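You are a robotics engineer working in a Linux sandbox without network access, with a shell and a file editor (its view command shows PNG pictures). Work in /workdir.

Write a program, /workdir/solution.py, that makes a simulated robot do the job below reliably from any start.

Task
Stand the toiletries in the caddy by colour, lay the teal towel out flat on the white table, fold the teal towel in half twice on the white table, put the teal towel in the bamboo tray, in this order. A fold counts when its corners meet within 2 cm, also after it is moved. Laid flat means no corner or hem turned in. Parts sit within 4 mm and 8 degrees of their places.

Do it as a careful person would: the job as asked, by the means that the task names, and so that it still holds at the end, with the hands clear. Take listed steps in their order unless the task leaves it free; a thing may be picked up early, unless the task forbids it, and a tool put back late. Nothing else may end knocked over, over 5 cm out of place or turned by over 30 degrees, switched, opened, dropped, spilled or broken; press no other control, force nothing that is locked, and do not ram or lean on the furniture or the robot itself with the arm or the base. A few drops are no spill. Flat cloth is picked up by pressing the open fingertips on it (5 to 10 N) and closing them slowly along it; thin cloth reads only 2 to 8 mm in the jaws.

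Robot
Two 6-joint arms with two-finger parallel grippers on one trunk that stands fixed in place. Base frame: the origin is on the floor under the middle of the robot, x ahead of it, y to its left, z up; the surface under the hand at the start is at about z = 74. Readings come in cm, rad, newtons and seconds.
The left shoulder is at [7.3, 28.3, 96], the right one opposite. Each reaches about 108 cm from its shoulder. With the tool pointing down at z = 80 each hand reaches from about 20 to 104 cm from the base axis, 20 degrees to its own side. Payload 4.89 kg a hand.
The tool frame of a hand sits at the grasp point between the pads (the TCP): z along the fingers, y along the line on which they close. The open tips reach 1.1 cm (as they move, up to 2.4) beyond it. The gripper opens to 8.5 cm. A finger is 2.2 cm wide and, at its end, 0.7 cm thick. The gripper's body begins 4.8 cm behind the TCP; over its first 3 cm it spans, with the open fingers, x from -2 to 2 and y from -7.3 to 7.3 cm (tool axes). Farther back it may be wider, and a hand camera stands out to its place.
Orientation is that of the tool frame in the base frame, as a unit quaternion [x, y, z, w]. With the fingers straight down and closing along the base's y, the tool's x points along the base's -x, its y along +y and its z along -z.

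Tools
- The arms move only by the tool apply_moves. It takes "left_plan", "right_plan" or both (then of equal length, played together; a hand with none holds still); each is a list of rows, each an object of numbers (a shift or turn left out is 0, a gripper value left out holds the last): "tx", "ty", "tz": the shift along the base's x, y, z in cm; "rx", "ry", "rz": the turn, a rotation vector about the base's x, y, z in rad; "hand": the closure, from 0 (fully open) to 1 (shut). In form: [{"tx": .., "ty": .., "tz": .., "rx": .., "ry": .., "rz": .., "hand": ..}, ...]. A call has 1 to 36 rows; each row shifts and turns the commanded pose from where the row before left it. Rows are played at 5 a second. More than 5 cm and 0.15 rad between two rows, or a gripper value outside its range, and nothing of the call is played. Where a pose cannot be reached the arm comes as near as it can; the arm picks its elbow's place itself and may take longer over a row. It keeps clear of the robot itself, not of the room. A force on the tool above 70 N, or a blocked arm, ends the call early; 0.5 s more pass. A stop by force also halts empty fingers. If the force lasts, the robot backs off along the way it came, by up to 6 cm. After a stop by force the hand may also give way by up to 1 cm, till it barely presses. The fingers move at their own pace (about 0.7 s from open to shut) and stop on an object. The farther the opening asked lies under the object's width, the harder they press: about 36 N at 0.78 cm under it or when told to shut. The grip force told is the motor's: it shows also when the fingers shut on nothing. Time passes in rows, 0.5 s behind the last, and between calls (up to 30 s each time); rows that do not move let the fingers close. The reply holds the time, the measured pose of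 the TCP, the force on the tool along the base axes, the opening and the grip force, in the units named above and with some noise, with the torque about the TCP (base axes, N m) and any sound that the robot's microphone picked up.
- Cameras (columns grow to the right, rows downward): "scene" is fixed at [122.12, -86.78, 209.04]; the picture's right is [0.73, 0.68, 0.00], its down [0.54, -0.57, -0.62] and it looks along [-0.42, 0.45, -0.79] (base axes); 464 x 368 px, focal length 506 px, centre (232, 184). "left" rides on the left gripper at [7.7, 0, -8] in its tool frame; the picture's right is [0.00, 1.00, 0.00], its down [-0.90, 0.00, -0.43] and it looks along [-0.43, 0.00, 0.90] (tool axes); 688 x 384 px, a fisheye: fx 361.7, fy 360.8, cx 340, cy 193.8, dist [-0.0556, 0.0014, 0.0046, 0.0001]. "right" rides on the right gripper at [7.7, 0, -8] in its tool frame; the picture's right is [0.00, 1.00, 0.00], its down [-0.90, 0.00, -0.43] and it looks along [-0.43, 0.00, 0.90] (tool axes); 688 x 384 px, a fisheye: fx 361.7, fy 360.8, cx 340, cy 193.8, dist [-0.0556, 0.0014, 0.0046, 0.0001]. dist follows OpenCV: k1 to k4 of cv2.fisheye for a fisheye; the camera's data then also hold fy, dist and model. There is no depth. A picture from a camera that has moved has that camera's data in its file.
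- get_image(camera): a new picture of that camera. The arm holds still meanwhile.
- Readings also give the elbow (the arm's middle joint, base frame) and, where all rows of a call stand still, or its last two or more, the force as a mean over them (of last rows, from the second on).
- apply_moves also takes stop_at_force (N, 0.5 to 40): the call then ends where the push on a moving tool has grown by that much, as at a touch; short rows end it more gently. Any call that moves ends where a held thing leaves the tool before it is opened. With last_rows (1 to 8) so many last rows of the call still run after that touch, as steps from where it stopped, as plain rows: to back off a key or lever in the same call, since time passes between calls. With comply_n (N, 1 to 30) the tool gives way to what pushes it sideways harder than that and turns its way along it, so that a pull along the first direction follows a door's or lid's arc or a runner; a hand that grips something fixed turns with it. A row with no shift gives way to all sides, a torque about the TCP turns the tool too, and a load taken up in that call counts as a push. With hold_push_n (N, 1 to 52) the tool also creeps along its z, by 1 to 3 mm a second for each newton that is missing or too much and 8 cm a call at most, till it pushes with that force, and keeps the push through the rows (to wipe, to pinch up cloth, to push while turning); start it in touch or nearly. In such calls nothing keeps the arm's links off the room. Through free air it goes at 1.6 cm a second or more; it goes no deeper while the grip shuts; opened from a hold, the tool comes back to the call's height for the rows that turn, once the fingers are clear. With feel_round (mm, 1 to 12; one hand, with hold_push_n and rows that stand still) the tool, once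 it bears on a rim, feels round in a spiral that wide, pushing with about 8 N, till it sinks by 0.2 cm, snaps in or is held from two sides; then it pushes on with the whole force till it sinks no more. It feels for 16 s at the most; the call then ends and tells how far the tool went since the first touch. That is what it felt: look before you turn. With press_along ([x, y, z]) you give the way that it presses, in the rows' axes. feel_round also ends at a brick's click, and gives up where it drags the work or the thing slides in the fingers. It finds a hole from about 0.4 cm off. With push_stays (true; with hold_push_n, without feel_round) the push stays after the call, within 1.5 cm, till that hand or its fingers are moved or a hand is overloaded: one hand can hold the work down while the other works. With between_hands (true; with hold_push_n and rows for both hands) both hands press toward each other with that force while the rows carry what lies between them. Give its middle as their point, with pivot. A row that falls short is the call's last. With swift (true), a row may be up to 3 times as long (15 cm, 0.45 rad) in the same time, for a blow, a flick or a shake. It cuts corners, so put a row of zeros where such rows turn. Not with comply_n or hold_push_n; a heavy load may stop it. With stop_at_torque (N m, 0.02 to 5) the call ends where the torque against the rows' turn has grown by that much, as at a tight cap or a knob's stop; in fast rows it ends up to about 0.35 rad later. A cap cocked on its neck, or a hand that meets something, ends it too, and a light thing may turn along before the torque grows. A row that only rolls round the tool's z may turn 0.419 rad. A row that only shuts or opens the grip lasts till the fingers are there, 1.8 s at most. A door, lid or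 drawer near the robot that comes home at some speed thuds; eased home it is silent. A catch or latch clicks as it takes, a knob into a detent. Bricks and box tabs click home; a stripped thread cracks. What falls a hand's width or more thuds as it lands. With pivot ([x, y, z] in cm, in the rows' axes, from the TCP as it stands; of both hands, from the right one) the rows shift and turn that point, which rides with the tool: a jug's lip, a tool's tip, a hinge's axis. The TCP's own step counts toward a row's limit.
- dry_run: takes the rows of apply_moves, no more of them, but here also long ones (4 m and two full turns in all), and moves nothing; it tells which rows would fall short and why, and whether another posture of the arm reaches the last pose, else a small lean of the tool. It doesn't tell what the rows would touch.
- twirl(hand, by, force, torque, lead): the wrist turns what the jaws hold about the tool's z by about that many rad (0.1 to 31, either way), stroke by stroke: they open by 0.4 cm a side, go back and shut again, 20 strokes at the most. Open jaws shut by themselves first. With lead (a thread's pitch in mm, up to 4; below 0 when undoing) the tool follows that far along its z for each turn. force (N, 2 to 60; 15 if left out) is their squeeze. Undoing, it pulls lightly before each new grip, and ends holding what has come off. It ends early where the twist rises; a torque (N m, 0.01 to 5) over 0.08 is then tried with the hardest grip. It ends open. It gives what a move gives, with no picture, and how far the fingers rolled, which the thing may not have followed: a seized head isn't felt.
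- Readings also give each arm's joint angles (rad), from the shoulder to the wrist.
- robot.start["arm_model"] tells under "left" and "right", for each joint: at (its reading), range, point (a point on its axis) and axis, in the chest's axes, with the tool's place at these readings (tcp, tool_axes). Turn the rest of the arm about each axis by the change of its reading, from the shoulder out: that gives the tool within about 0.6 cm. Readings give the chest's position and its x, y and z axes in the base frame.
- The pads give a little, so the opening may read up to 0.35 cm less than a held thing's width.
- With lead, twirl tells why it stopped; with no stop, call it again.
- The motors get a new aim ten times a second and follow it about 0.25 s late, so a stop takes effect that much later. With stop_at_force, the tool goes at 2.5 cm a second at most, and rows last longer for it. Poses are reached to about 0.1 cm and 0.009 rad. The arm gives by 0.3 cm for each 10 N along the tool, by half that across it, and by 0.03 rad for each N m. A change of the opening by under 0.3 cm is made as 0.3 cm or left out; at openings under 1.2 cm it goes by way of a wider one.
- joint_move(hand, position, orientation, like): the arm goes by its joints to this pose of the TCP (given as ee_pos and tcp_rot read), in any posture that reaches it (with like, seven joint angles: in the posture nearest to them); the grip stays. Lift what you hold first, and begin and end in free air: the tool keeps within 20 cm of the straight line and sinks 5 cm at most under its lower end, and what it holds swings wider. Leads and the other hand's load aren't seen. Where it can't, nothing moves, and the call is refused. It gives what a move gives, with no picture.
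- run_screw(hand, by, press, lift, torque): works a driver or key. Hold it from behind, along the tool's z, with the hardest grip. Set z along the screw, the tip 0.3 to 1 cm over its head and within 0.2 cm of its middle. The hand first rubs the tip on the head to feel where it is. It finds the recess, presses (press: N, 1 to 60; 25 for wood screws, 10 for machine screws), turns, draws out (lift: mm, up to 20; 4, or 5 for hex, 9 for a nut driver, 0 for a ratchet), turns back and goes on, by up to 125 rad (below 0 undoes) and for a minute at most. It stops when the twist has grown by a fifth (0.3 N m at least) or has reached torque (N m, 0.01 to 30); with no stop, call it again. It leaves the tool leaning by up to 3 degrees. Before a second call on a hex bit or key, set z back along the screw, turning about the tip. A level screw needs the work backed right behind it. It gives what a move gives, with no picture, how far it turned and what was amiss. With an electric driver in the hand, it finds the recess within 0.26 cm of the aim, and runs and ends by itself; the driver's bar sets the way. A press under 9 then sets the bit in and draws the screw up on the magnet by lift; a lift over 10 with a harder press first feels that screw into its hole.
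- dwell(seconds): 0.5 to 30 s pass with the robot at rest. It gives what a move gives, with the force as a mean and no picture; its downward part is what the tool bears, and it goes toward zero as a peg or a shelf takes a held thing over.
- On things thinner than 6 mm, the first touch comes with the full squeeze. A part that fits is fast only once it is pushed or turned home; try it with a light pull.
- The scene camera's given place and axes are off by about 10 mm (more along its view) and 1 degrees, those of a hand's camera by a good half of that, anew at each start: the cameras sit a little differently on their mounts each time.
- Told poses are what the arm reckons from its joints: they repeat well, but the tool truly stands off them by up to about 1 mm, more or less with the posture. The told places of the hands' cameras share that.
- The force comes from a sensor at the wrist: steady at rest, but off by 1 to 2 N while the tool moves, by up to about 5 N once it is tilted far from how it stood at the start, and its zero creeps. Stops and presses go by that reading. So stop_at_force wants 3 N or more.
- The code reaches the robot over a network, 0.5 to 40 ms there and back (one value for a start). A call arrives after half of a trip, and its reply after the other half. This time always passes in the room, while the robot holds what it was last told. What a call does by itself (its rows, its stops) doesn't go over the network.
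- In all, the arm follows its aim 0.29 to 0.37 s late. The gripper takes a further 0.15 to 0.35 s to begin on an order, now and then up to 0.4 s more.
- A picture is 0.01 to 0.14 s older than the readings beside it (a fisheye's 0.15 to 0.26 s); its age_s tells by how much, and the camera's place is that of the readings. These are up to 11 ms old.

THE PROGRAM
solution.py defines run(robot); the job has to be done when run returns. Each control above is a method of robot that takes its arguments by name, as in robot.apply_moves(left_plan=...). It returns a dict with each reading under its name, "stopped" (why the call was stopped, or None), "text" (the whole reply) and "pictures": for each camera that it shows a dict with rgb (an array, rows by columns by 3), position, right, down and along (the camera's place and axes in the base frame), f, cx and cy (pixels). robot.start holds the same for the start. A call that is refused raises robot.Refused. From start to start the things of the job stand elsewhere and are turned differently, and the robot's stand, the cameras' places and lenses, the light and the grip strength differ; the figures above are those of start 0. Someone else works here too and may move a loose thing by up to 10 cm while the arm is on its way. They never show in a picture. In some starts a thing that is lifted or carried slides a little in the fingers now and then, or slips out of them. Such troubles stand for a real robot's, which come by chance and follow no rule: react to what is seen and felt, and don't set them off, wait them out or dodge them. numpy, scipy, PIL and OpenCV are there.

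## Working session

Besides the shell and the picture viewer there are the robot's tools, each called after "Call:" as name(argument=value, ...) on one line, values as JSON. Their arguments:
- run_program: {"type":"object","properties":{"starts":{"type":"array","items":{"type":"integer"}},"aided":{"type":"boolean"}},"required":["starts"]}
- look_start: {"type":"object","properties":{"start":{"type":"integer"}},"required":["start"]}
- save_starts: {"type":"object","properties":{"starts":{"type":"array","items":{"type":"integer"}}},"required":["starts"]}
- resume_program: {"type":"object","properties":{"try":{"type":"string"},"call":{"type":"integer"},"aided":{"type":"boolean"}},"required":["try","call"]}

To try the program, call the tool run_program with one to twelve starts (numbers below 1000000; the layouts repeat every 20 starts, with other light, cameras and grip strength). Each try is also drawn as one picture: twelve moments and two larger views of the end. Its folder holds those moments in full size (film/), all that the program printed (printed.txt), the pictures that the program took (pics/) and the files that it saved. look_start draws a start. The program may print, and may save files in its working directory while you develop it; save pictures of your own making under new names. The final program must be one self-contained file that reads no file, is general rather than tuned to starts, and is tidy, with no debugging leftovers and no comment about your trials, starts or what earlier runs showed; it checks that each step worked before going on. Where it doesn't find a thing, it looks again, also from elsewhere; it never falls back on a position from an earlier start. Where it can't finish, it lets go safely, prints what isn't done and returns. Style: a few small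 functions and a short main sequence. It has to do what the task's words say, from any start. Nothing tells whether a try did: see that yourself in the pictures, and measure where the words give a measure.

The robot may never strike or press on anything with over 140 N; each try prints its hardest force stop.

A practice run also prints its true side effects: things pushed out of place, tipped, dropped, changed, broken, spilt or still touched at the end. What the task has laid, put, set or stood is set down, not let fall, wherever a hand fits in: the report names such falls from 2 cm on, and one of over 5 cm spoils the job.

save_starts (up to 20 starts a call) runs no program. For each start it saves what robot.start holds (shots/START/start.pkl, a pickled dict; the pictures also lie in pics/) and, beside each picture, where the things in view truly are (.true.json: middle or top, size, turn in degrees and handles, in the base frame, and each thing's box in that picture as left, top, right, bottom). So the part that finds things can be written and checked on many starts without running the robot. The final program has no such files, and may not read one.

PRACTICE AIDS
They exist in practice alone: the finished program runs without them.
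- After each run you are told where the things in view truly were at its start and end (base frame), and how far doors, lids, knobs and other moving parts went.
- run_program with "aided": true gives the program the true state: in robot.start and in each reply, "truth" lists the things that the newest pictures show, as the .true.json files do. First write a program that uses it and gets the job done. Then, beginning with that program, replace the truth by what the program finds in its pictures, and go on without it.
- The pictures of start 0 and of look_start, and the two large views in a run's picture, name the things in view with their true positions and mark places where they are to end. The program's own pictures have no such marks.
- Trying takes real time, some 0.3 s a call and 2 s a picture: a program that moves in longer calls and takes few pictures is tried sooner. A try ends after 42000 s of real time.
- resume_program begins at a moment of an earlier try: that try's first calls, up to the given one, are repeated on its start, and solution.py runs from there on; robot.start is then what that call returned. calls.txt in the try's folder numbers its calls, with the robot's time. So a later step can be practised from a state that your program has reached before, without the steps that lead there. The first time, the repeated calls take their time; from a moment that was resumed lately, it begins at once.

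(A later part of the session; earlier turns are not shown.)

```bash
cd /workdir && sed -n 1,520p solution.py
```

```text
"""Stand the toiletries in the caddy, spread the towel, fold it twice and put it in the tray.

Lengths are in cm and angles in rad, in the base frame. A hand's pose is (x, y, z, yaw, pitch, roll):
the point between the shut fingertips, the turn about the vertical, the lean about the line on which
the fingers close, and the slope of that line. The hand's camera is on the side opposite to the yaw's
direction. A positive pitch swings the fingertips toward that side, a positive roll to the yaw's left.
"""
import collections
import contextlib
import itertools

import cv2
import numpy as np
from scipy import ndimage, optimize
from scipy.spatial.transform import Rotation

LEFT, RIGHT = "left", "right"
BOTH = (LEFT, RIGHT)
SIDE = {LEFT: 1, RIGHT: -1}
TIP = 2.4            # the shut fingertips, beyond the TCP
OPEN = 8.5
LOOK_DOWN = 0.44     # the pitch at which a hand's camera looks straight down
TABLE_Z = 74.0
CRUISE_Z = 91.0      # fingertips at this height pass over all that stands on the table
WALL_GAP = 6.5       # how far the arms may reach past the table's left edge, toward the wall
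UP = np.array([0.0, 0.0, 1.0])


class Trouble(Exception):
    """A step that could not be done."""


# ---------------------------------------------------------------- geometry

def unit(angle):
    return np.stack([np.cos(angle), np.sin(angle)], -1)


def heading(v):
    v = np.asarray(v)
    return np.arctan2(v[..., 1], v[..., 0])


def wrap(angle, period=2 * np.pi):
    return (angle + period / 2) % period - period / 2


def norm(v):
    return np.linalg.norm(v, axis=-1)


def lifted(xy, z):
    """Points of the plane, put at height z."""
    xy = np.asarray(xy, float)
    return np.concatenate([xy, np.broadcast_to(np.asarray(z, float)[..., None], xy.shape[:-1] + (1,))], -1)


def turned(xy, angle):
    c, s = np.cos(angle), np.sin(angle)
    return np.asarray(xy, float) @ np.array([[c, s], [-s, c]])


def grid(low, high, cell):
    lines = (np.arange(*line) for line in zip(low, high, np.broadcast_to(cell, 2)))
    return np.stack(np.meshgrid(*lines, indexing="ij"), -1)


def tool_axes(pose):
    """The tool's x, y and z axes as the columns of a matrix, for one pose or many."""
    pose = np.asarray(pose, float)
    yaw, pitch, roll = pose[..., 3], pose[..., 4:5], pose[..., 5:6]
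    back, left = lifted(-unit(yaw), 0), lifted(unit(yaw + np.pi / 2), 0)
    down, closing = np.sin(roll) * left - np.cos(roll) * UP, np.cos(roll) * left + np.sin(roll) * UP
    return np.stack([np.cos(pitch) * back - np.sin(pitch) * down, closing, np.sin(pitch) * back + np.cos(pitch) * down], -1)


def posed(xy, z=0.0, yaw=0.0, pitch=0.0, roll=0.0):
    """One pose or many, or a change of pose, from its parts."""
    return np.stack(np.broadcast_arrays(*np.moveaxis(np.asarray(xy, float), -1, 0), z, yaw, pitch, roll), -1)


def raised(pose, by):
    return pose + posed([0, 0], by)


def at_height(pose, z):
    pose = np.array(pose, float)
    pose[..., 2] = z
    return pose


def sampled(ways, step, turn=0.13):
    """Cut the hands' lines of poses into equally many steps, none longer than step and turn."""
    ways = np.array(ways, float)
    parts = [ways[:, :1]]
    for a, b in zip(ways.swapaxes(0, 1), ways.swapaxes(0, 1)[1:]):
        count = max(norm((b - a)[:, :3]).max() / step, norm((b - a)[:, 3:]).max() / turn)
        parts.append(np.linspace(a, b, int(np.ceil(count)) + 1, axis=1)[:, 1:])
    return np.concatenate(parts, 1)


# ---------------------------------------------------------------- the robot's shape

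def set_back(width):
    """How far the fingertips, at this opening, stay behind where they are when shut."""
    return 1.3 * (width / OPEN) ** 2.5


def hand_balls(width):
    """Balls (x, y, z, radius; tool axes, from the shut fingertips) that fill the hand."""
    half, back = width / 2, set_back(width)
    finger = [(x, half + 0.35, -back - z, 0.45) for x in (-0.7, 0.7) for z in (0.45, 1.6, 2.8)]
    finger += [(0, half + 0.9, -back - 4.2, 1.3), (0, half + 2.0, -back - 5.4, 1.4),
               (0, 0.3 * width + 3.2, -7.8, 1.9), (0, 0.2 * width + 3.6, -10.0, 1.9)]
    body = [(0, 0, -9.2, 2.0), (0, 0, -12.5, 3.9), (0, 0, -16.5, 4.0), (-4.5, 0, -12.3, 2.5), (8.2, 0, -11.6, 2.2)]
    return np.array(finger + [(x, -y, z, r) for x, y, z, r in finger] + body)


def arm_shape(hand, poses, width):
    """For each pose: the balls of hand and forearm, those of upper arm and base, and the reach to spare."""
    poses = np.atleast_2d(np.asarray(poses, float))
    axes, side, upper, fore = tool_axes(poses), SIDE[hand], 42.5, 39.2
    base, z = np.array([6.0, 42.0 * side, 96.0]), axes[:, :, 2]
    wrist = poses[:, :3] - 26.6 * z
    swing = heading(wrist - base) + side * np.arcsin(np.minimum(13.4 / norm((wrist - base)[:, :2]), 1))
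    ahead, across = lifted(unit(swing), 0), lifted(unit(swing + np.pi / 2), 0)
    link = np.cross(z, across)
    link /= norm(link)[:, None] + 1e-9
    knuckle = wrist - 10 * link
    out, rise = ((knuckle - base) * ahead).sum(1), knuckle[:, 2] - base[2]
    span = np.hypot(out, rise)
    slope = np.arctan2(rise, out) + np.arccos(np.clip((upper ** 2 + span ** 2 - fore ** 2) / (2 * upper * span), -1, 1))
    elbow = base + upper * (np.cos(slope)[:, None] * ahead + np.sin(slope)[:, None] * UP)
    twist = np.arctan2((np.cross(-link, axes[:, :, 0]) * -z).sum(1), (-link * axes[:, :, 0]).sum(1))
    twist = poses[:, 3] - swing + wrap(twist - poses[:, 3] + swing)
    spare = np.min([upper + fore - 1.5 - span, span - 14, out - 6, 20 * (2.9 - np.abs(twist)),
                    20 * (0.9 - np.abs((z * across).sum(1)))], 0)
    inward = -side * across
    end = knuckle - 12.7 * inward
    own = hand_balls(width)
    moving = [(wrist + 6 * z, 4.0), (wrist, 4.4), (wrist - 2 * z, 4.4), (wrist - 5 * link, 4.0), (knuckle, 4.4),
              (knuckle - 2 * link, 4.4), (end + 6 * inward, 4.0), (end - 1.2 * inward, 5.9)]
    moving += [(end + share * (elbow + 0.7 * inward - end), 4.6) for share in (0.18, 0.36, 0.54, 0.72)]
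    fixed = [(base + 13.8 * inward + share * (elbow - base), radius)
             for share, radius in ((0, 7.3), (0.2, 5.6), (0.4, 5.4), (0.6, 5.4), (0.8, 5.6), (1, 7.3))]
    fixed += [(elbow + 0.7 * inward, 6.2), (base + 0 * elbow, 7.3), (base - 10 * UP + 0 * elbow, 7.6)]
    moving, fixed = (np.stack([lifted(p, r) for p, r in balls], 1) for balls in (moving, fixed))
    placed = lifted(poses[:, None, :3] + np.einsum("nij,kj->nki", axes, own[:, :3]), own[:, 3])
    return np.concatenate([placed, moving], 1), fixed, spare


def ball_gap(a, b):
    """The least gap between two sets of balls, for each pose."""
    gaps = norm(a[:, :, None, :3] - b[:, None, :, :3]) - a[:, :, None, 3] - b[:, None, :, 3]
    return gaps.min((1, 2))


def arms_gap(left, right, width=OPEN):
    """The gap between the two arms, for each pair of poses."""
    a, b = (np.concatenate(arm_shape(hand, poses, width)[:2], 1) for hand, poses in zip(BOTH, (left, right)))
    coarse = a[0, :, 3] > 1
    return ball_gap(a[:, coarse], b[:, coarse])


class Room:
    """The table with the wall and fence beside it, and what stands on it as posts: x, y, radius, top."""

    def __init__(self):
        self.low, self.high = np.array([20.0, -70.0]), np.array([90.0, 49.0])
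        self.posts, self.items = {}, {}
        self.caddy = self.tray = None

    def ground(self, xy):
        return TRAY_FLOOR if in_box(xy, self.tray, TRAY_SIZE) else TABLE_Z

    def post_gap(self, balls, but=()):
        gaps = np.full(balls.shape[:2], 10.0)
        for posts in (p for name, p in self.posts.items() if name not in but and len(p)):
            reach = np.ptp(posts[:, :2], axis=0) / 2 + posts[:, 2].max() + 10
            near = (np.abs(balls[..., :2] - posts[:, :2].mean(0)) < reach).all(-1)
            near &= balls[..., 2] - balls[..., 3] < posts[:, 3].max() + 5
            aside = norm(balls[near][:, None, :2] - posts[:, :2]) - posts[:, 2]
            above = balls[near][:, None, 2] - posts[:, 3]
            gap = np.hypot(np.maximum(aside, 0), np.maximum(above, 0)) + np.minimum(np.maximum(aside, above), 0)
            gaps[near] = np.minimum(gaps[near], gap.min(1) - balls[near][:, 3])
        return gaps.min(1)

    def free_gap(self, xy):
        """How far these points of the table are from its edges and from all that stands on it."""
        cells = grid(self.low - 1, self.high + 1.1, 1.0)
        posts = np.vstack(list(self.posts.values()))
        gaps = np.minimum((norm(cells[..., None, :] - posts[:, :2]) - posts[:, 2]).min(-1),
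                          np.minimum(cells - self.low, self.high - cells).min(-1))
        return ndimage.map_coordinates(gaps, np.moveaxis(xy - cells[0, 0], -1, 0), order=1, mode="nearest")

    def clearance(self, hand, poses, width=OPEN, but=()):
        """For each pose, how far the arm stays from touching anything or running out of reach."""
        moving, fixed, spare = arm_shape(hand, poses, width)
        every = np.concatenate([moving, fixed], 1)
        x, y, z, r = np.moveaxis(every, -1, 0)
        beam = np.hypot(np.maximum(x - 17, 0), np.maximum(z - 80, 0)) - r
        mast = np.hypot(x - 3, y) - 4 - r
        coarse = moving[:, moving[0, :, 3] > 1]
        gaps = [spare, self.post_gap(moving[:, :-4], but), ball_gap(coarse[:, :-6], fixed) + 1,
                (self.high[1] + WALL_GAP - y - r).min(1), (self.high[0] - 1 - x - r).min(1),
                beam[:, :-2].min(1), mast.min(1), (coarse[..., 2] - coarse[..., 3]).min(1) - TABLE_Z]
        return np.min(gaps, 0)


# ---------------------------------------------------------------- moving the arms

def closure(width):
    return float(np.clip(1 - width / OPEN, 0, 1))


class Arms:
    """Moves the hands between poses, clear of the room, and takes their pictures."""

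    def __init__(self, robot, room):
        self.robot, self.room = robot, room
        self.pose, self.mount = ({hand: np.zeros(6) for hand in BOTH} for _ in range(2))
        self.aim = {}
        self.note(robot.start, BOTH)

    def note(self, reply, hands):
        """Take the hands' poses from a reply; their aim lies deeper by what the arm gives."""
        self.reply = reply
        for hand in hands:
            tcp, axes = np.array(reply[hand + "_ee_pos"]), Rotation.from_quat(reply[hand + "_tcp_rot"]).as_matrix()
            yaw = self.pose[hand][3] + wrap(heading(axes[:, 1]) - np.pi / 2 - self.pose[hand][3])
            self.pose[hand] = np.r_[tcp + TIP * axes[:, 2], yaw, np.arctan2(axes[2, 0], -axes[2, 2]), np.arcsin(axes[2, 1])]
            if hand in self.aim and np.abs(self.aim[hand][1] - axes).max() < 0.02:
                axes = self.aim[hand][1]
            push = self.force(hand)[2]
            self.aim[hand] = tcp - 0.03 * push * (push > 3) * UP, axes

    def force(self, hand):
        return np.array(self.reply[hand + "_force"])

    def width(self, hand):
        return self.reply[hand + "_gripper_width"]

    def rows(self, hand, path):
        rows, (tcp, axes) = [], self.aim[hand]
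        for pose in path:
            new_axes = tool_axes(pose)
            new_tcp = pose[:3] - TIP * new_axes[:, 2]
            change = np.r_[new_tcp - tcp, Rotation.from_matrix(new_axes @ axes.T).as_rotvec()]
            rows.append(dict(zip(("tx", "ty", "tz", "rx", "ry", "rz"), change.tolist())))
            tcp, axes = new_tcp, new_axes
        return rows, (tcp, axes)

    def play(self, paths, widths=(), **options):
        """One call, with a row for each pose of the paths; its first rows ask for these openings."""
        plans = {}
        for hand, path in paths.items():
            plans[hand + "_plan"], self.aim[hand] = self.rows(hand, path)
            self.pose[hand] = path[-1]
            for row, width in zip(plans[hand + "_plan"], widths):
                row["hand"] = closure(width)
        self.note(self.robot.apply_moves(**plans, **options), list(paths))

    def move(self, ways, step=4.2, width=None, persist=True, **options):
        """Take each hand along its line of poses, both in step. Returns why that ended early, if it did.

        With persist, the hands go on even if what they hold slips out.
        """
        hands = list(ways)
        paths = sampled([np.vstack([self.pose[hand], ways[hand]]) for hand in hands], step)[:, 1:]
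        while paths.size:
            count = min(paths.shape[1], 36)
            self.play(dict(zip(hands, paths[:, :count])), [] if width is None else [width], **options)
            now, stopped = np.array([self.pose[hand] for hand in hands])[:, None], self.reply["stopped"]
            apart = norm((paths[:, :count] - now) * [1, 1, 1, 10, 10, 10]).max(0)
            if stopped and persist and "left the tool" in stopped:
                count = apart.argmin()
            elif stopped or apart[-1] > 2.5:
                return stopped or "the arm fell short"
            paths = paths[:, count:]
            if paths.size:
                paths = sampled(np.concatenate([now, paths], 1), step * 1.01)[:, 1:]
        return None

    def grip(self, hands, widths, slide=0 * UP, **options):
        """Step the fingers through these openings, one to a row, sliding by so much for each cm they part."""
        shifts = np.outer(np.diff(widths, prepend=widths[0]), slide).tolist()
        rows = [{"hand": closure(width), "tx": x, "ty": y, "tz": z} for width, (x, y, z) in zip(widths, shifts)]
        self.note(self.robot.apply_moves(**{hand + "_plan": rows for hand in hands}, **options), hands)

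    def clearance(self, ways, width=OPEN, others=None, ends=0):
        """The least gap on the ways of one hand or both: to each other and, but for so many legs at the ends, to the room."""
        both = {**(others or self.pose), **dict(zip(ways, sampled(list(ways.values()), 4.0, 0.25)))}
        paths = sampled([way[ends:len(way) - ends] for way in ways.values()], 4.0, 0.25)
        paths = paths[:, min(ends, paths.shape[1] - 1):]
        return min(arms_gap(both[LEFT], both[RIGHT], width).min() - 0.5,
                   *(self.room.clearance(hand, path, width).min() for hand, path in zip(ways, paths)))

    def reaches(self, ways):
        """Whether the robot itself finds that it can follow these ways."""
        paths = sampled([np.vstack([self.pose[hand], way]) for hand, way in ways.items()], 15, 0.8)[:, 1:37]
        plans = {hand + "_plan": self.rows(hand, path)[0] for hand, path in zip(ways, paths)}
        with contextlib.suppress(self.robot.Refused):
            return "fall short" not in self.robot.dry_run(**plans)["text"]
        return False

    def routes(self, goals, floor):
        """Ways to the goals, up to floor, over and down: the straight one, then ever wider detours.

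        Where both hands go, one may wait for the other, or get out from under it before it rises.
        """
        chance = np.random.default_rng(0)
        for detour in np.linspace(0, 1, 250) ** 0.3:
            ways = {}
            for hand, goal in goals.items():
                first, last = (at_height(pose, max(pose[2], floor)) for pose in (self.pose[hand], goal))
                if len(goals) > 1 and detour * chance.random() > 0.4:
                    first = self.pose[hand]
                via = first + np.clip(np.c_[[1, 2]] / 3 + detour * chance.normal(0, 0.5), 0, 1) * (last - first)
                hub = chance.normal([50, 24 * SIDE[hand], first[2]], 10)
                via[:, :3] += detour * chance.random() * (hub - via[:, :3])
                via[:, 2] = np.maximum(via[:, 2], min(first[2], last[2]))
                ways[hand] = np.vstack([self.pose[hand], first, via, last, goal])
            yield ways

    def part(self, width):
        """Shift both hands a little, level, to where the arms have more room."""
        steps = np.r_[7 * unit(np.arange(8) * np.pi / 4), [[0, 0]]]
        options = [{hand: self.pose[hand] + posed([0.3 * step, step]) for hand, step in zip(BOTH, pair)}
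                   for pair in itertools.product(steps, repeat=2)]
        options.sort(key=lambda ways: -self.clearance(ways, width))
        if ways := next(filter(self.reaches, options[:6]), None):
            self.move(ways, step=2.0)

    def travel(self, goals, floor=CRUISE_Z, width=None, step=4.2):
        """Take hands to their goals by the first way that is well clear, or else by the clearest."""
        shape = max(width or 0, *(self.width(hand) for hand in goals))
        if len(goals) > 1 and arms_gap(self.pose[LEFT], self.pose[RIGHT], shape)[0] < 1.5:
            self.part(shape)
        straight, narrow = next(self.routes(goals, floor)), []
        at_start, at_goal = (self.clearance({hand: straight[hand][part] for hand in goals}, shape, ends=1) - 0.2
                             for part in ([0, 1, 1], [-2, -2, -1]))
        for ways in self.routes(goals, floor):
            gap = self.clearance(ways, shape, ends=1)
            if gap > min(max(at_start, 0.3), max(at_goal, -1), 2) and self.reaches(ways):
                break
            narrow += [(-gap, ways)] if gap > -0.5 else []
        else:
            ways = next((ways for _, ways in sorted(narrow, key=lambda way: way[0])[:4] if self.reaches(ways)), None)
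        stopped = self.move(ways, step, width) if ways else "there is no clear way for the hands"
        if stopped:
            raise Trouble(stopped)

    def look(self, camera, wait=0.6):
        """A picture, taken once the arms have come to rest."""
        self.reply = self.robot.dwell(seconds=wait)
        picture = self.robot.get_image(camera=camera)["pictures"][camera]
        return View(picture, self.mount.get(camera))

    def inspect(self, hand, point, distance, yaw=0.0, pitch=LOOK_DOWN, floor=CRUISE_Z - 4):
        """A picture of this point, from the clear pose that is most like the one asked for."""
        changes = sorted(itertools.product(np.arange(-3, 3.1, 0.25), (0, -0.2, 0.2, -0.4, 0.4, -0.6), (0, 4, 8)),
                         key=lambda change: np.abs(change) @ [1, 3, 0.15])
        poses = np.array([view_pose(point, distance + more, yaw + turn, pitch + lean) for turn, lean, more in changes])
        clear = (self.room.clearance(hand, poses) > 1.5) & (poses[:, 2] > floor)
        clear &= arms_gap(*(poses if h == hand else self.pose[h] for h in BOTH)) > 4
        for pose in poses[clear][:20:4]:
            with contextlib.suppress(Trouble):
                self.travel({hand: pose}, floor)
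                break
        return self.look(hand)


def view_pose(point, distance, yaw, pitch=LOOK_DOWN):
    """The pose from which a hand's camera has this point a little above the middle of its picture."""
    axes = tool_axes(posed([0, 0], 0, yaw, pitch))
    camera = point - distance * axes @ [-0.33, 0, 0.944]
    return np.r_[camera - axes @ [7.7, 0, -8 - TIP], yaw, pitch, 0]


# ---------------------------------------------------------------- pictures

COLOURS = {  # hue in degrees, its spread, and the saturation at a thing's outline
    "teal": (181, 22, 0.25), "orange": (19, 6.5, 0.42), "purple": (276, 24, 0.24), "yellow": (46, 8.5, 0.36),
    "pink": (340, 20, 0.20), "pale pink": (328, 28, 0.055), "wood": (29.3, 5, 0.40), "bamboo": (36, 8, 0.20),
    "blue": (222, 12, 0.5),
}


def ramp(value, middle, width):
    return np.clip((value - middle) / width + 0.5, 0, 1)


class View:
    """A picture, with its colours balanced on the white table and its camera's mount corrected."""

    def __init__(self, picture, mount=None):
        self.picture = picture
        rgb = cv2.GaussianBlur(picture["rgb"].astype(np.float32), (0, 0), 0.7)
        some = rgb[::4, ::4].reshape(-1, 3)
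        grey = some[(np.ptp(some, axis=1) < 0.25 * some.max(1)) & (some.max(1) > 60)]
        white = np.median(grey[grey.sum(1) >= np.median(grey.sum(1))], 0) if len(grey) > 200 else np.float32(150)
        self.rgb = rgb / white
        self.hue, self.saturation, self.value = cv2.split(cv2.cvtColor(self.rgb, cv2.COLOR_RGB2HSV))
        self.clear = self.past_fingers() if "dist" in picture else np.ones_like(self.value)
        self.remount(np.zeros(6) if mount is None else mount)

    def past_fingers(self):
        """1 where the picture shows the room, 0 on the hand's own fingers and the lens's dark rim."""
        dark = (self.value < 0.24) & (self.saturation * self.value < 0.07)
        dark[:215, 45:-45] = False
        dark = cv2.morphologyEx(dark.astype(np.uint8), cv2.MORPH_OPEN, np.ones((3, 3)))
        labels = cv2.connectedComponents(dark)[1]
        own = np.isin(labels, labels[[0, -1]]) & (dark > 0)
        grey = (self.saturation < 0.2) & (self.value < 0.62)
        own |= grey & (cv2.morphologyEx(own.astype(np.uint8), cv2.MORPH_CLOSE, np.ones((1, 25))) > 0)
        return 1 - cv2.dilate(own.astype(np.float32), np.ones((5, 5)))

    def remount(self, mount):
        """Shift and turn the camera from its told place by mount, given in its own axes."""
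        u, _, v = np.linalg.svd([self.picture[name] for name in ("right", "down", "along")])
        self.position = self.picture["position"] + mount[:3] @ u @ v
        self.axes = Rotation.from_rotvec(mount[3:]).as_matrix() @ u @ v

    def bend(self, angle):
        k, a2 = self.picture["dist"], angle * angle
        return 1 + a2 * (k[0] + a2 * (k[1] + a2 * (k[2] + a2 * k[3])))

    def project(self, points):
        p, c = self.picture, (np.asarray(points, float) - self.position) @ self.axes.T
        if "dist" in p:
            aside = np.hypot(c[..., 0], c[..., 1]) + 1e-9
            angle = np.minimum(np.arctan2(aside, c[..., 2]), 1.5)
            scale = angle * self.bend(angle) / aside
        else:
            scale = 1 / np.maximum(c[..., 2], 1)
        return c[..., :2] * scale[..., None] * [p["f"], p.get("fy", p["f"])] + [p["cx"], p["cy"]]

    def on_plane(self, pixels, z):
        """Where the rays of these pixels meet the level plane at height z."""
        p = self.picture
        c = (np.asarray(pixels, float) - [p["cx"], p["cy"]]) / [p["f"], p.get("fy", p["f"])]
        if "dist" in p:
            angle = aside = norm(c) + 1e-9
            for _ in range(6):
                angle = aside / self.bend(angle)
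            rays = lifted(c * (np.sin(angle) / aside)[..., None], np.cos(angle)) @ self.axes
        else:
            rays = lifted(c, 1) @ self.axes
        return self.position + rays * ((z - self.position[2]) / np.minimum(rays[..., 2], -1e-3))[..., None]

    def colour(self, name):
        """How surely each pixel has this colour, from 0 to 1."""
        hue, spread, saturation = COLOURS[name]
        sure = (ramp(-np.abs(wrap(self.hue - hue, 360)), -spread, spread / 2) * ramp(self.value, 0.09, 0.06)
                * ramp(self.saturation, saturation, saturation))
        return np.maximum(sure, self.colour("pale pink") * ramp(self.value, 1.05, 0.1)) if name == "pink" else sure

    def tint(self, name):
        """How much of this colour each pixel holds; unlike colour(), it blends evenly across an edge."""
        return self.saturation * self.value * np.cos(np.radians(self.hue - COLOURS[name][0]))

    def sample(self, image, points):
        """The image's values at a two-dimensional array of points of the room; 0 outside the picture."""
        return pick(image, self.project(points))


def pick(image, pixels):
    pixels = pixels.astype(np.float32)
    return cv2.remap(image.astype(np.float32), pixels[..., 0], pixels[..., 1], cv2.INTER_LINEAR)


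def evidence(views, name, points):
    """From -1 to 1 for each point: whether the views that see it find this colour there."""
    votes = sum(view.sample((2 * view.colour(name) - 1) * view.clear, points) for view in views)
    return votes / np.maximum(sum(view.sample(view.clear, points) for view in views), 1)


def match_edges(view, name, pixels, outward, reach):
    """Where, within reach of these pixels, this colour ends toward outward; and for which that is clear."""
    offsets = np.arange(-reach - 2, reach + 2.1, 0.5)
    lines = pixels[:, None] + offsets[:, None] * outward[:, None]
    inside = np.max([pick(view.colour(name), lines - back * outward[:, None]) for back in (3, 6)], 0) > 0.5
    fall = -ndimage.gaussian_filter1d(pick(view.tint(name), lines), 2, axis=1, order=1)
    rows, peak = np.arange(len(pixels)), (fall * inside)[:, 4:-4].argmax(1) + 4
    a, b, c = (fall[rows, peak + k] for k in (-1, 0, 1))
    found = pixels + outward * (offsets[peak] + 0.25 * (a - c) / np.minimum(a - 2 * b + c, -1e-6))[:, None]
    free = pick(view.clear, found[:, None] + np.array([-3.0, 3.0])[:, None] * outward[:, None]).min(1) > 0.99
    return found, (b > 0.005) & (b >= np.maximum(a, c)) & inside[rows, peak] & free


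def fit(misses, start, first, spread, scale, rounds=5):
    """Least squares on misses in pixels that discounts those beyond scale and keeps within about spread of first."""
    x = np.array(start, float)
    for _ in range(rounds):
        miss = misses(x)
        slopes = np.stack([misses(x + 0.01 * step) - miss for step in np.diag(spread)], 1) / 0.01
        weighted = slopes.T / (1 + (miss / scale) ** 2) / 4
        x -= spread * np.linalg.solve(weighted @ slopes + np.eye(len(x)), weighted @ miss + (x - first) / spread)
    return x


def on_table(room, xy, margin=0.0):
    return ((xy[..., :2] > room.low + margin) & (xy[..., :2] < room.high - margin)).all(-1)


def in_box(xy, frame, size):
    """Which points lie in the rectangle of this size whose middle and direction are frame."""
    return (np.abs(turned(xy[..., :2] - frame[:2], -frame[2])) < np.asarray(size)[:2] / 2).all(-1)


def box_posts(frame, size, top, radius):
    """Posts that fill a box on the table."""
    along, across = (np.linspace(radius - s / 2, s / 2 - radius, int(s / radius)) for s in size[:2])
    xy = frame[:2] + turned(list(itertools.product(along, across)), frame[2])
    return lifted(lifted(xy, radius * 1.15), top)


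def find_shape(room, views, name, z, pattern, angles, cell=0.4, reach=20):
    """Middle and direction at which a coloured shape, given as pattern(xy) from -1 to 1, fits best."""
    points = grid(room.low - reach, room.high + reach, cell)
```

```bash
cd /workdir && sed -n 520,900p solution.py
```

```text
    points = grid(room.low - reach, room.high + reach, cell)
    seen = evidence(views, name, lifted(points, z)) * on_table(room, points, -1)
    local, best = grid([-reach] * 2, [reach + cell / 2] * 2, cell), (0, np.zeros(3))
    for angle in angles:
        shape = pattern(turned(local, -angle)).astype(np.float32)
        scores = cv2.matchTemplate(seen.astype(np.float32), shape, cv2.TM_CCORR) / np.abs(shape).sum()
        index = np.unravel_index(scores.argmax(), scores.shape)
        if scores[index] > best[0]:
            best = scores[index], np.r_[room.low + cell * np.array(index), angle]
    return best


# ---------------------------------------------------------------- the table and the tray

TABLE_SIZE = np.array([68.0, 118.0])
TRAY_SIZE, TRAY_FLOOR, TRAY_RIM = (29.0, 22.0), TABLE_Z + 0.5, TABLE_Z + 2.4


def find_table(room, views, cell=0.5):
    """Set the table's place from the four straight edges where white ends."""
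    low, (depth, length) = np.array([10.0, -90.0]), (TABLE_SIZE / cell).astype(int)
    points = lifted(grid(low, [125, 90], cell), TABLE_Z)
    steps = counts = 0
    for view in views:
        seen = cv2.erode(view.sample(view.clear, points), np.ones((7, 7))) > 0.99
        white = ndimage.gaussian_filter(view.sample(view.rgb.min(2), points), 1)
        steps, counts = steps + np.clip(np.gradient(white), -0.03, 0.03) * seen, counts + seen
    ahead, aside = (ndimage.gaussian_filter(step / np.maximum(counts, 1), 1.5) for step in steps)
    ahead, aside = (ahead[:-depth] - ahead[depth:]).cumsum(1), (aside[:, :-length] - aside[:, length:]).cumsum(0)
    scores = ahead[:, length:] - ahead[:, :-length] + aside[depth:] - aside[:-depth]
    room.low = low + cell * np.array(np.unravel_index(scores.argmax(), scores.shape))
    room.high = room.low + TABLE_SIZE


def find_tray(room, views):
    """The tray's middle and direction, or None."""
    def pattern(xy):
        inside, near = (in_box(xy, np.zeros(3), np.add(TRAY_SIZE, by)) for by in (0, 5))
        return 2.0 * inside - near - 0.8 * in_box(xy, np.zeros(3), np.subtract(TRAY_SIZE, 6))

    score, frame = find_shape(room, views, "bamboo", TRAY_RIM, pattern, np.radians(np.arange(-90, 90, 3)), reach=22)
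    if score < 0.4:
        return None
    room.posts["tray"] = tray_posts(frame)
    return frame


def tray_posts(frame):
    """Thin posts along the tray's rim, and low ones that mark its floor as taken."""
    ends = np.array([[1, 1], [-1, 1], [-1, -1], [1, -1]]) * np.subtract(TRAY_SIZE, 0.8) / 2
    rim = frame[:2] + turned(np.linspace(ends, np.roll(ends, 1, 0), 18, endpoint=False).reshape(-1, 2), frame[2])
    return np.vstack([lifted(lifted(rim, 0.7), TRAY_RIM), box_posts(frame, TRAY_SIZE, TABLE_Z - 2, 3.0)])


def find_vase(room, views):
    points = grid(room.low, room.high, 0.5)
    blue = ndimage.gaussian_filter(evidence(views, "blue", lifted(points, TABLE_Z + 6)) + 1, 6) / 2
    if blue.max() > 0.4:
        room.posts["vase"] = np.array([[*points[np.unravel_index(blue.argmax(), blue.shape)], 7.0, TABLE_Z + 15.5]])


# ---------------------------------------------------------------- finding the caddy

CADDY_SIZE, CADDY_TOP, CADDY_FLOOR = (25.6, 7.2), TABLE_Z + 3.6, TABLE_Z + 0.8
SOAP = "pink"
SIZES = {SOAP: (2.2, 4.8, 6.6), "yellow": (2.8, 2.8, 8.4), "purple": (3.0, 3.0, 8.8),
         "orange": (3.2, 3.2, 9.2), "teal": (3.6, 3.6, 10.0)}
PLACES = {SOAP: 10.0, "yellow": 5.0, "purple": 0.0, "orange": -5.0, "teal": -10.0}  # along the caddy
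HOLES = [(PLACES[name], size[0] + 0.2) for name, size in SIZES.items() if name != SOAP]
SLOT = (2.4, 5.0)


def caddy_pattern(xy):
    holes = in_box(xy, np.array([PLACES[SOAP], 0, 0]), SLOT)
    for place, width in HOLES:
        holes |= norm(xy - [place, 0]) < width / 2
    return 2.0 * (in_box(xy, np.zeros(3), CADDY_SIZE) & ~holes) - in_box(xy, np.zeros(3), np.add(CADDY_SIZE, 2))


def caddy_edges():
    """Points on the edges of the caddy's top, in its own axes, and the directions that lead off the wood."""
    ring = unit(np.arange(24) * np.pi / 12)
    edges = [np.c_[[place, 0] + ring * width / 2, -ring] for place, width in HOLES]
    for middle, size, sense in (((0, 0), CADDY_SIZE, 1), ((PLACES[SOAP], 0), SLOT, -1)):
        for normal in unit(np.arange(4) * np.pi / 2).round():
            length = np.abs(normal[::-1]) @ size
            along = np.linspace(0.4 - length / 2, length / 2 - 0.4, int(2 * length ** 0.8))[:, None] * normal[::-1]
            edges.append(np.c_[middle + normal * size / 2 + along, np.tile(sense * normal, (len(along), 1))])
    return np.split(np.vstack(edges), 2, axis=1)


def on_caddy(frame, xy, z=CADDY_TOP):
    return lifted(frame[:2] + turned(xy, frame[2]), z)


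def match_caddy(view, frame, reach):
    """The caddy's edge points that the view shows, the pixels where they are, and the edges' normals there."""
    points, normals = caddy_edges()
    pixels, off, along = (view.project(on_caddy(frame, points + 0.01 * step))
                          for step in (0, normals, turned(normals, np.pi / 2)))
    outward = turned(along - pixels, np.pi / 2) / norm(along - pixels)[:, None]
    outward *= np.sign((outward * (off - pixels)).sum(1))[:, None]
    found, good = match_edges(view, "wood", pixels, outward, reach)
    return points[good], found[good], outward[good]


def fit_caddy(views, frame, mount=None, reaches=(10, 4, 2)):
    """Fit the caddy's place, and the camera's mount if one is given, to the edges in the views.

    Returns the place, the mount, and for each view the number of edge points that fit.
    """
    def misses(x):
        if mount is not None:
            for view in views:
                view.remount(x[3:])
        return [((view.project(on_caddy(x[:3], points)) - found) * outward).sum(1)
                for view, (points, found, outward) in zip(views, matches)]

    x = first = np.r_[frame, [] if mount is None else mount]
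    spread = np.array([3, 3, 0.3, 0.5, 0.5, 0.5, 0.01, 0.01, 0.01])[:len(x)]
    for reach in reaches:
        matches = [match_caddy(view, x[:3], reach) for view in views]
        x = fit(lambda x: np.concatenate(misses(x)), x, first, spread, reach / 4)
    return x[:3], x[3:], [(np.abs(m) < 1.5).sum() for m in misses(x)]


def find_caddy(room, views):
    """The caddy's middle and the direction of its slot, roughly, or None."""
    score, frame = find_shape(room, views, "wood", CADDY_TOP, caddy_pattern, np.radians(np.arange(0, 360, 4)), reach=16)
    return frame if score > 0.25 else None


# ---------------------------------------------------------------- finding the toiletries

class Item:
    """A toiletry, named by its colour, with the middle of its foot and its own axes as columns."""

    seated = False

    def __init__(self, name, foot, axes):
        self.name, self.foot, self.axes, self.size = name, np.asarray(foot, float), axes, np.array(SIZES[name])

    def at(self, points):
        return self.foot + np.asarray(points) @ self.axes.T

    def middle(self):
        return self.at([0, 0, self.size[2] / 2])

    def stands(self):
        return self.axes[2, 2] > 0.9

    def corners(self):
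        """Points that span its coloured part, in its own axes."""
        width, _, height = self.size
        if self.name == SOAP:
            return np.array(list(itertools.product((-0.5, 0.5), (-0.5, 0.5), (0, 1)))) * self.size
        rings = ((width / 2, 0), (width / 2, 0.68 * height), (1.0, 0.82 * height))
        return np.vstack([lifted(radius * unit(np.arange(32) * np.pi / 16), z) for radius, z in rings])

    def shifted(self, x):
        """The item moved over the table by x and y, and turned about its middle."""
        turn = Rotation.from_euler("z", x[2]).as_matrix()
        return Item(self.name, self.middle() + lifted(x[:2], 0) + turn @ (self.foot - self.middle()), turn @ self.axes)

    def posts(self):
        long = max((0, 1), key=lambda k: self.size[k]) if self.stands() else 2
        radius, top = self.size[0] / 2, self.at(self.corners())[:, 2].max()
        reach = max(self.size[long] / 2 - radius, 0) * self.axes[:2, long]
        xy = self.middle()[:2] + np.outer((-1, 0, 1), reach)
        if self.stands():
            return lifted(lifted(xy, radius * (1.3 if self.name == SOAP else 1)), self.at([0, 0, self.size[2]])[2])
        return lifted(lifted(xy, self.size[1] * 0.6), top)


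def outline(view, item):
    """Points on the item's outline in the view: in its own axes, their pixels, and the outward normals."""
    corners = item.corners()
    seen = (item.at(corners) - view.position) @ view.axes.T
    hull = cv2.convexHull(np.float32(seen[:, :2] / np.maximum(seen[:, 2:], 1)), returnPoints=False)[:, 0]
    ring = corners[np.r_[hull, hull[0]]]
    run = np.r_[0, norm(np.diff(view.project(item.at(ring)), axis=0)).cumsum()]
    points = np.stack([np.interp(np.linspace(0, run[-1], 90, endpoint=False), run, c) for c in ring.T], 1)
    pixels = view.project(item.at(points))
    outward = turned(np.roll(pixels, -1, 0) - np.roll(pixels, 1, 0), -np.pi / 2)
    return points, pixels, outward / (norm(outward)[:, None] + 1e-9)


def fit_item(views, item, reaches=(14, 8, 4, 2)):
    """Fit a resting item to its outlines. Returns it and how well it explains the views, from 0 to 1."""
    def misses(x):
        return np.concatenate([((view.project(item.shifted(x).at(points)) - found) * outward).sum(1)
                               for view, points, found, outward in matches])

    x, spread = np.zeros(3), np.array([3, 3, 0.5 if item.name == SOAP or not item.stands() else 0.001])
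    for reach in reaches:
        matches, spill = [], []
        for view in views:
            points, pixels, outward = outline(view, item.shifted(x))
            found, good = match_edges(view, item.name, pixels, outward, reach)
            matches.append((view, points[good], found[good], outward[good]))
            spill.append(pick(view.colour(item.name), (pixels + 4 * outward)[None]))
        x = fit(misses, x, 0, spread, reach / 3, 3)
    return item.shifted(x), (np.abs(misses(x)) < 1.6).sum() / np.size(spill) - np.mean(spill)


def resting_guesses(view, name, pixels, ground):
    """The ways in which an item might stand or lie at this height so as to show in these pixels."""
    width, depth, height = SIZES[name]
    xy = view.on_plane(pixels.mean(0), ground + (0.6 if name == SOAP else 0.42) * height)[:2]
    for yaw in np.arange(6 if name == SOAP else 1) * np.pi / 6:
        yield Item(name, [*xy, ground], Rotation.from_euler("z", yaw).as_matrix())
    for roll, thick in ((0, width), (np.pi / 2, depth))[:2 if name == SOAP else 1]:
        flat = view.on_plane(pixels, ground + thick / 2)
        long = heading(np.linalg.eigh(np.cov(flat[:, :2].T))[1][:, 1])
        for turn in np.arange(4) * np.pi / 4 if name == SOAP else (0, np.pi):
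            axes = Rotation.from_euler("zyz", [roll, np.pi / 2, long + turn]).as_matrix()
            yield Item(name, flat.mean(0) - (0.5 if name == SOAP else 0.38) * height * axes[:, 2], axes)


def find_item(room, view, name):
    """The toiletry of this colour, loose on the table or on the caddy, as the view shows it, or None; and its fit."""
    mask = (view.colour(name) * view.clear > 0.5).astype(np.uint8)
    mask = cv2.morphologyEx(cv2.morphologyEx(mask, cv2.MORPH_OPEN, np.ones((3, 3))), cv2.MORPH_CLOSE, np.ones((9, 9)))
    count, labels, stats, middles = cv2.connectedComponentsWithStats(mask)
    spots = view.on_plane(middles, TABLE_Z + 3)
    areas = stats[:, 4] * (norm(spots - view.position) / view.picture["f"]) ** 2
    likely = on_table(room, spots, -1) & (areas > 3) & (areas < 70)
    patches = [k for k in np.lexsort([-areas, in_box(spots, room.caddy, CADDY_SIZE)]) if k and likely[k]][:3]
    best = None, 0.3
    for label, ground in itertools.product(patches, (TABLE_Z, CADDY_TOP)):
        if ground == TABLE_Z or in_box(spots[label], room.caddy, np.add(CADDY_SIZE, 8)):
            for guess in resting_guesses(view, name, np.argwhere(labels == label)[:, ::-1].astype(float), ground):
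                item, score = fit_item([view], guess)
                score -= 0.08 * (not item.stands()) + 0.05 * (ground == CADDY_TOP)
                if score > best[1] and in_box(item.middle(), room.caddy, np.add(CADDY_SIZE, 1)) == (ground == CADDY_TOP):
                    best = item, score
    return best


def whiteness(view, item):
    """How much brighter than the table the view is where a bottle has its cap, or the soap its pale foot."""
    face = np.sign((view.position - item.foot) @ item.axes[:, 0]) * item.size[0] / 2 * item.axes[:, 0]
    shares, out = ((0.1, 0.2, 0.3), face) if item.name == SOAP else ((0.88, 0.92, 0.96), 0.7 * UP)
    points = item.at(np.outer(shares, item.size * UP)[None]) + out
    return view.sample((view.rgb.min(2) - 0.9) * view.clear, points).mean()


def right_way_round(views, item):
    """The lying item as it is or end for end, whichever fits the last view better and is white in the right place."""
    other = Item(item.name, item.at(item.corners().max(0) * UP), item.axes * [1, -1, -1])
    fits = [fit_item(views[-1:], guess) for guess in (item, other)]
    return max(fits, key=lambda found: found[1] + 0.3 * sum(whiteness(view, found[0]) for view in views))[0]


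# ---------------------------------------------------------------- getting to know the room

ASIDE = {LEFT: posed([48, 34], 114), RIGHT: posed([48, -42], 114)}
GRIP_HEIGHT = 4.2    # the fingertips, above a toiletry's foot
SKIM = 1.3           # how high over the table a toiletry is carried, so that it has not far to fall
SQUEEZE = -0.6       # the least reckoned clearance with which the fingers still feel their way down


def survey(arms):
    """Find the table and what is on it, and learn how the hand cameras truly sit."""
    room = arms.room
    views = [View(arms.robot.start["pictures"][hand]) for hand in BOTH]
    for x, y, pitch in ((46, 23, 0.6), (58, 24, 0.3), (50, 16, 0.0), (42, 20, 0.3)):
        arms.move({hand: [posed([x, y * SIDE[hand]], 108, 0, pitch)] for hand in BOTH})
        views += [arms.look(hand) for hand in BOTH]
        find_table(room, views)
        find_vase(room, views)
        room.tray, room.caddy = find_tray(room, views), find_caddy(room, views[::2])
        if len(views) > 4 and room.tray is not None and room.caddy is not None:
            break
    else:
        raise Trouble("the tray or the caddy is not to be seen")
    calibrate(arms, RIGHT, ((45, 1.2, 0, 0), (30, 1.6, 0, 6), (32, 0, 0.44, -5), (35, -1.6, 0.7, 0)))
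    arms.travel({RIGHT: ASIDE[RIGHT]})
    views = views[::2] + calibrate(arms, LEFT, ((38, 0, 0.44, 0), (25, 2.0, 0.44, 7), (25, 0, 0.2, -7),
                                                (25, -0.8, 0, 7), (25, -2.0, 0.44, -7)))
    for view in views:
        view.remount(arms.mount[LEFT])
    for name in SIZES:
        remember(room, name, max((find_item(room, view, name) for view in views), key=lambda found: found[1])[0])
    cells = grid(room.low, room.high, 2.0)
    room.posts["towel"] = lifted(lifted(cells[evidence(views, "teal", lifted(cells, TABLE_Z + 1)) > 0], 1), TABLE_Z - 2)


def calibrate(arms, hand, stands):
    """Look at the caddy from these distances, yaws, pitches and offsets, and fit the camera's mount."""
    room = arms.room
    if hand == RIGHT:
        arms.travel({LEFT: posed([66, 28], 112)})
    for _ in range(3):
        views = [arms.inspect(hand, on_caddy(room.caddy, [0, 0]) + aside * lifted(unit(yaw + np.pi / 2), 0),
                              distance, yaw, pitch) for distance, yaw, pitch, aside in stands]
        frame = find_caddy(room, views[-2:])
        frame, mount, counts = fit_caddy(views, room.caddy if frame is None else frame, np.zeros(6), (20, 10, 4, 2))
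        if max(counts) > 90:
            set_caddy(room, frame)
        if sorted(counts)[1] > 90:
            arms.mount[hand] = mount
            return views
    raise Trouble(f"the {hand} camera does not get a good look at the caddy")


def set_caddy(room, frame):
    room.caddy = frame
    room.posts["caddy"] = box_posts(frame, CADDY_SIZE, CADDY_TOP, 1.8)
    for name, item in room.items.items():
        if item.seated:
            remember(room, name, seat(room, name))


def remember(room, name, item):
    room.items.pop(name, None) if item is None else room.items.update({name: item})
    room.posts[name] = np.zeros((0, 4)) if item is None else item.posts()


def seat(room, name):
    """The toiletry as it stands in its own place in the caddy."""
    item = Item(name, on_caddy(room.caddy, [PLACES[name], 0], CADDY_FLOOR),
                Rotation.from_euler("z", room.caddy[2]).as_matrix())
    item.seated = True
    return item


def track_caddy(arms, view):
    """Correct the caddy's place by this view, or look for it anew. Returns whether it was where expected."""
    room = arms.room
    frame, _, (count,) = fit_caddy([view], room.caddy, reaches=(6, 3, 2))
    if count >= 40:
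        set_caddy(room, frame)
        return True
    for yaw in (0, 1.2, -1.2):
        view = arms.inspect(LEFT, on_caddy(room.caddy, [0, 0]), 40, yaw, 0.2, floor=CRUISE_Z + 3)
        frame = find_caddy(room, [view])
        if frame is not None:
            frame, _, (count,) = fit_caddy([view], frame)
            if count >= 50:
                there = norm(frame - room.caddy) < 0.5
                set_caddy(room, frame)
                return there
    raise Trouble("the caddy is not to be seen")


def confirm(arms, views, item, yaw):
    """Look at what the views take for this item from other sides. Returns it once two views agree, or else None."""
    for turn in (-1.5, 1.5, -0.7):
        views.append(arms.inspect(LEFT, item.middle(), 22, yaw + turn, -0.1))
        again = find_item(arms.room, views[-1], item.name)[0]
        for guess in (again, item) if again else (item,):
            both, score = fit_item(views[-2:], guess, (6, 4, 2))
            if score > 0.39 and both.stands():
                return both
            if score > 0.39 and again and not (item.stands() or again.stands()):
                return right_way_round(views[-2:] + [arms.inspect(LEFT, both.middle(), 24)], both)
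        item = again or item
    return None


def locate(arms, name):
    """Find a toiletry on the table: where it was last seen, else anywhere."""
    room = arms.room
    spots = [[x, y] for y in (0.8, 0.55, 0.25) for x in (0.25, 0.7)] * TABLE_SIZE + room.low
    stands = [(lifted(spot, TABLE_Z), 42, 0) for spot in spots]
    if name in room.items:
        stands = [(room.items[name].middle(), distance, yaw) for distance, yaw in ((23, 0.7), (38, -0.5))] + stands
    for point, distance, yaw in stands:
        view = arms.inspect(LEFT, point, distance, yaw, -0.1)
        if (item := find_item(room, view, name)[0]) and (item := confirm(arms, [view], item, yaw)):
            remember(room, name, item)
            return item
    raise Trouble(f"the {name} toiletry is not to be seen")


# ---------------------------------------------------------------- standing the toiletries in the caddy

def way_down(arms, item, poses, widths):
    """For each pose that grips this item, the clearance on the way down to it with these openings."""
    but = (item.name, "caddy") if item.seated else (item.name,)
```

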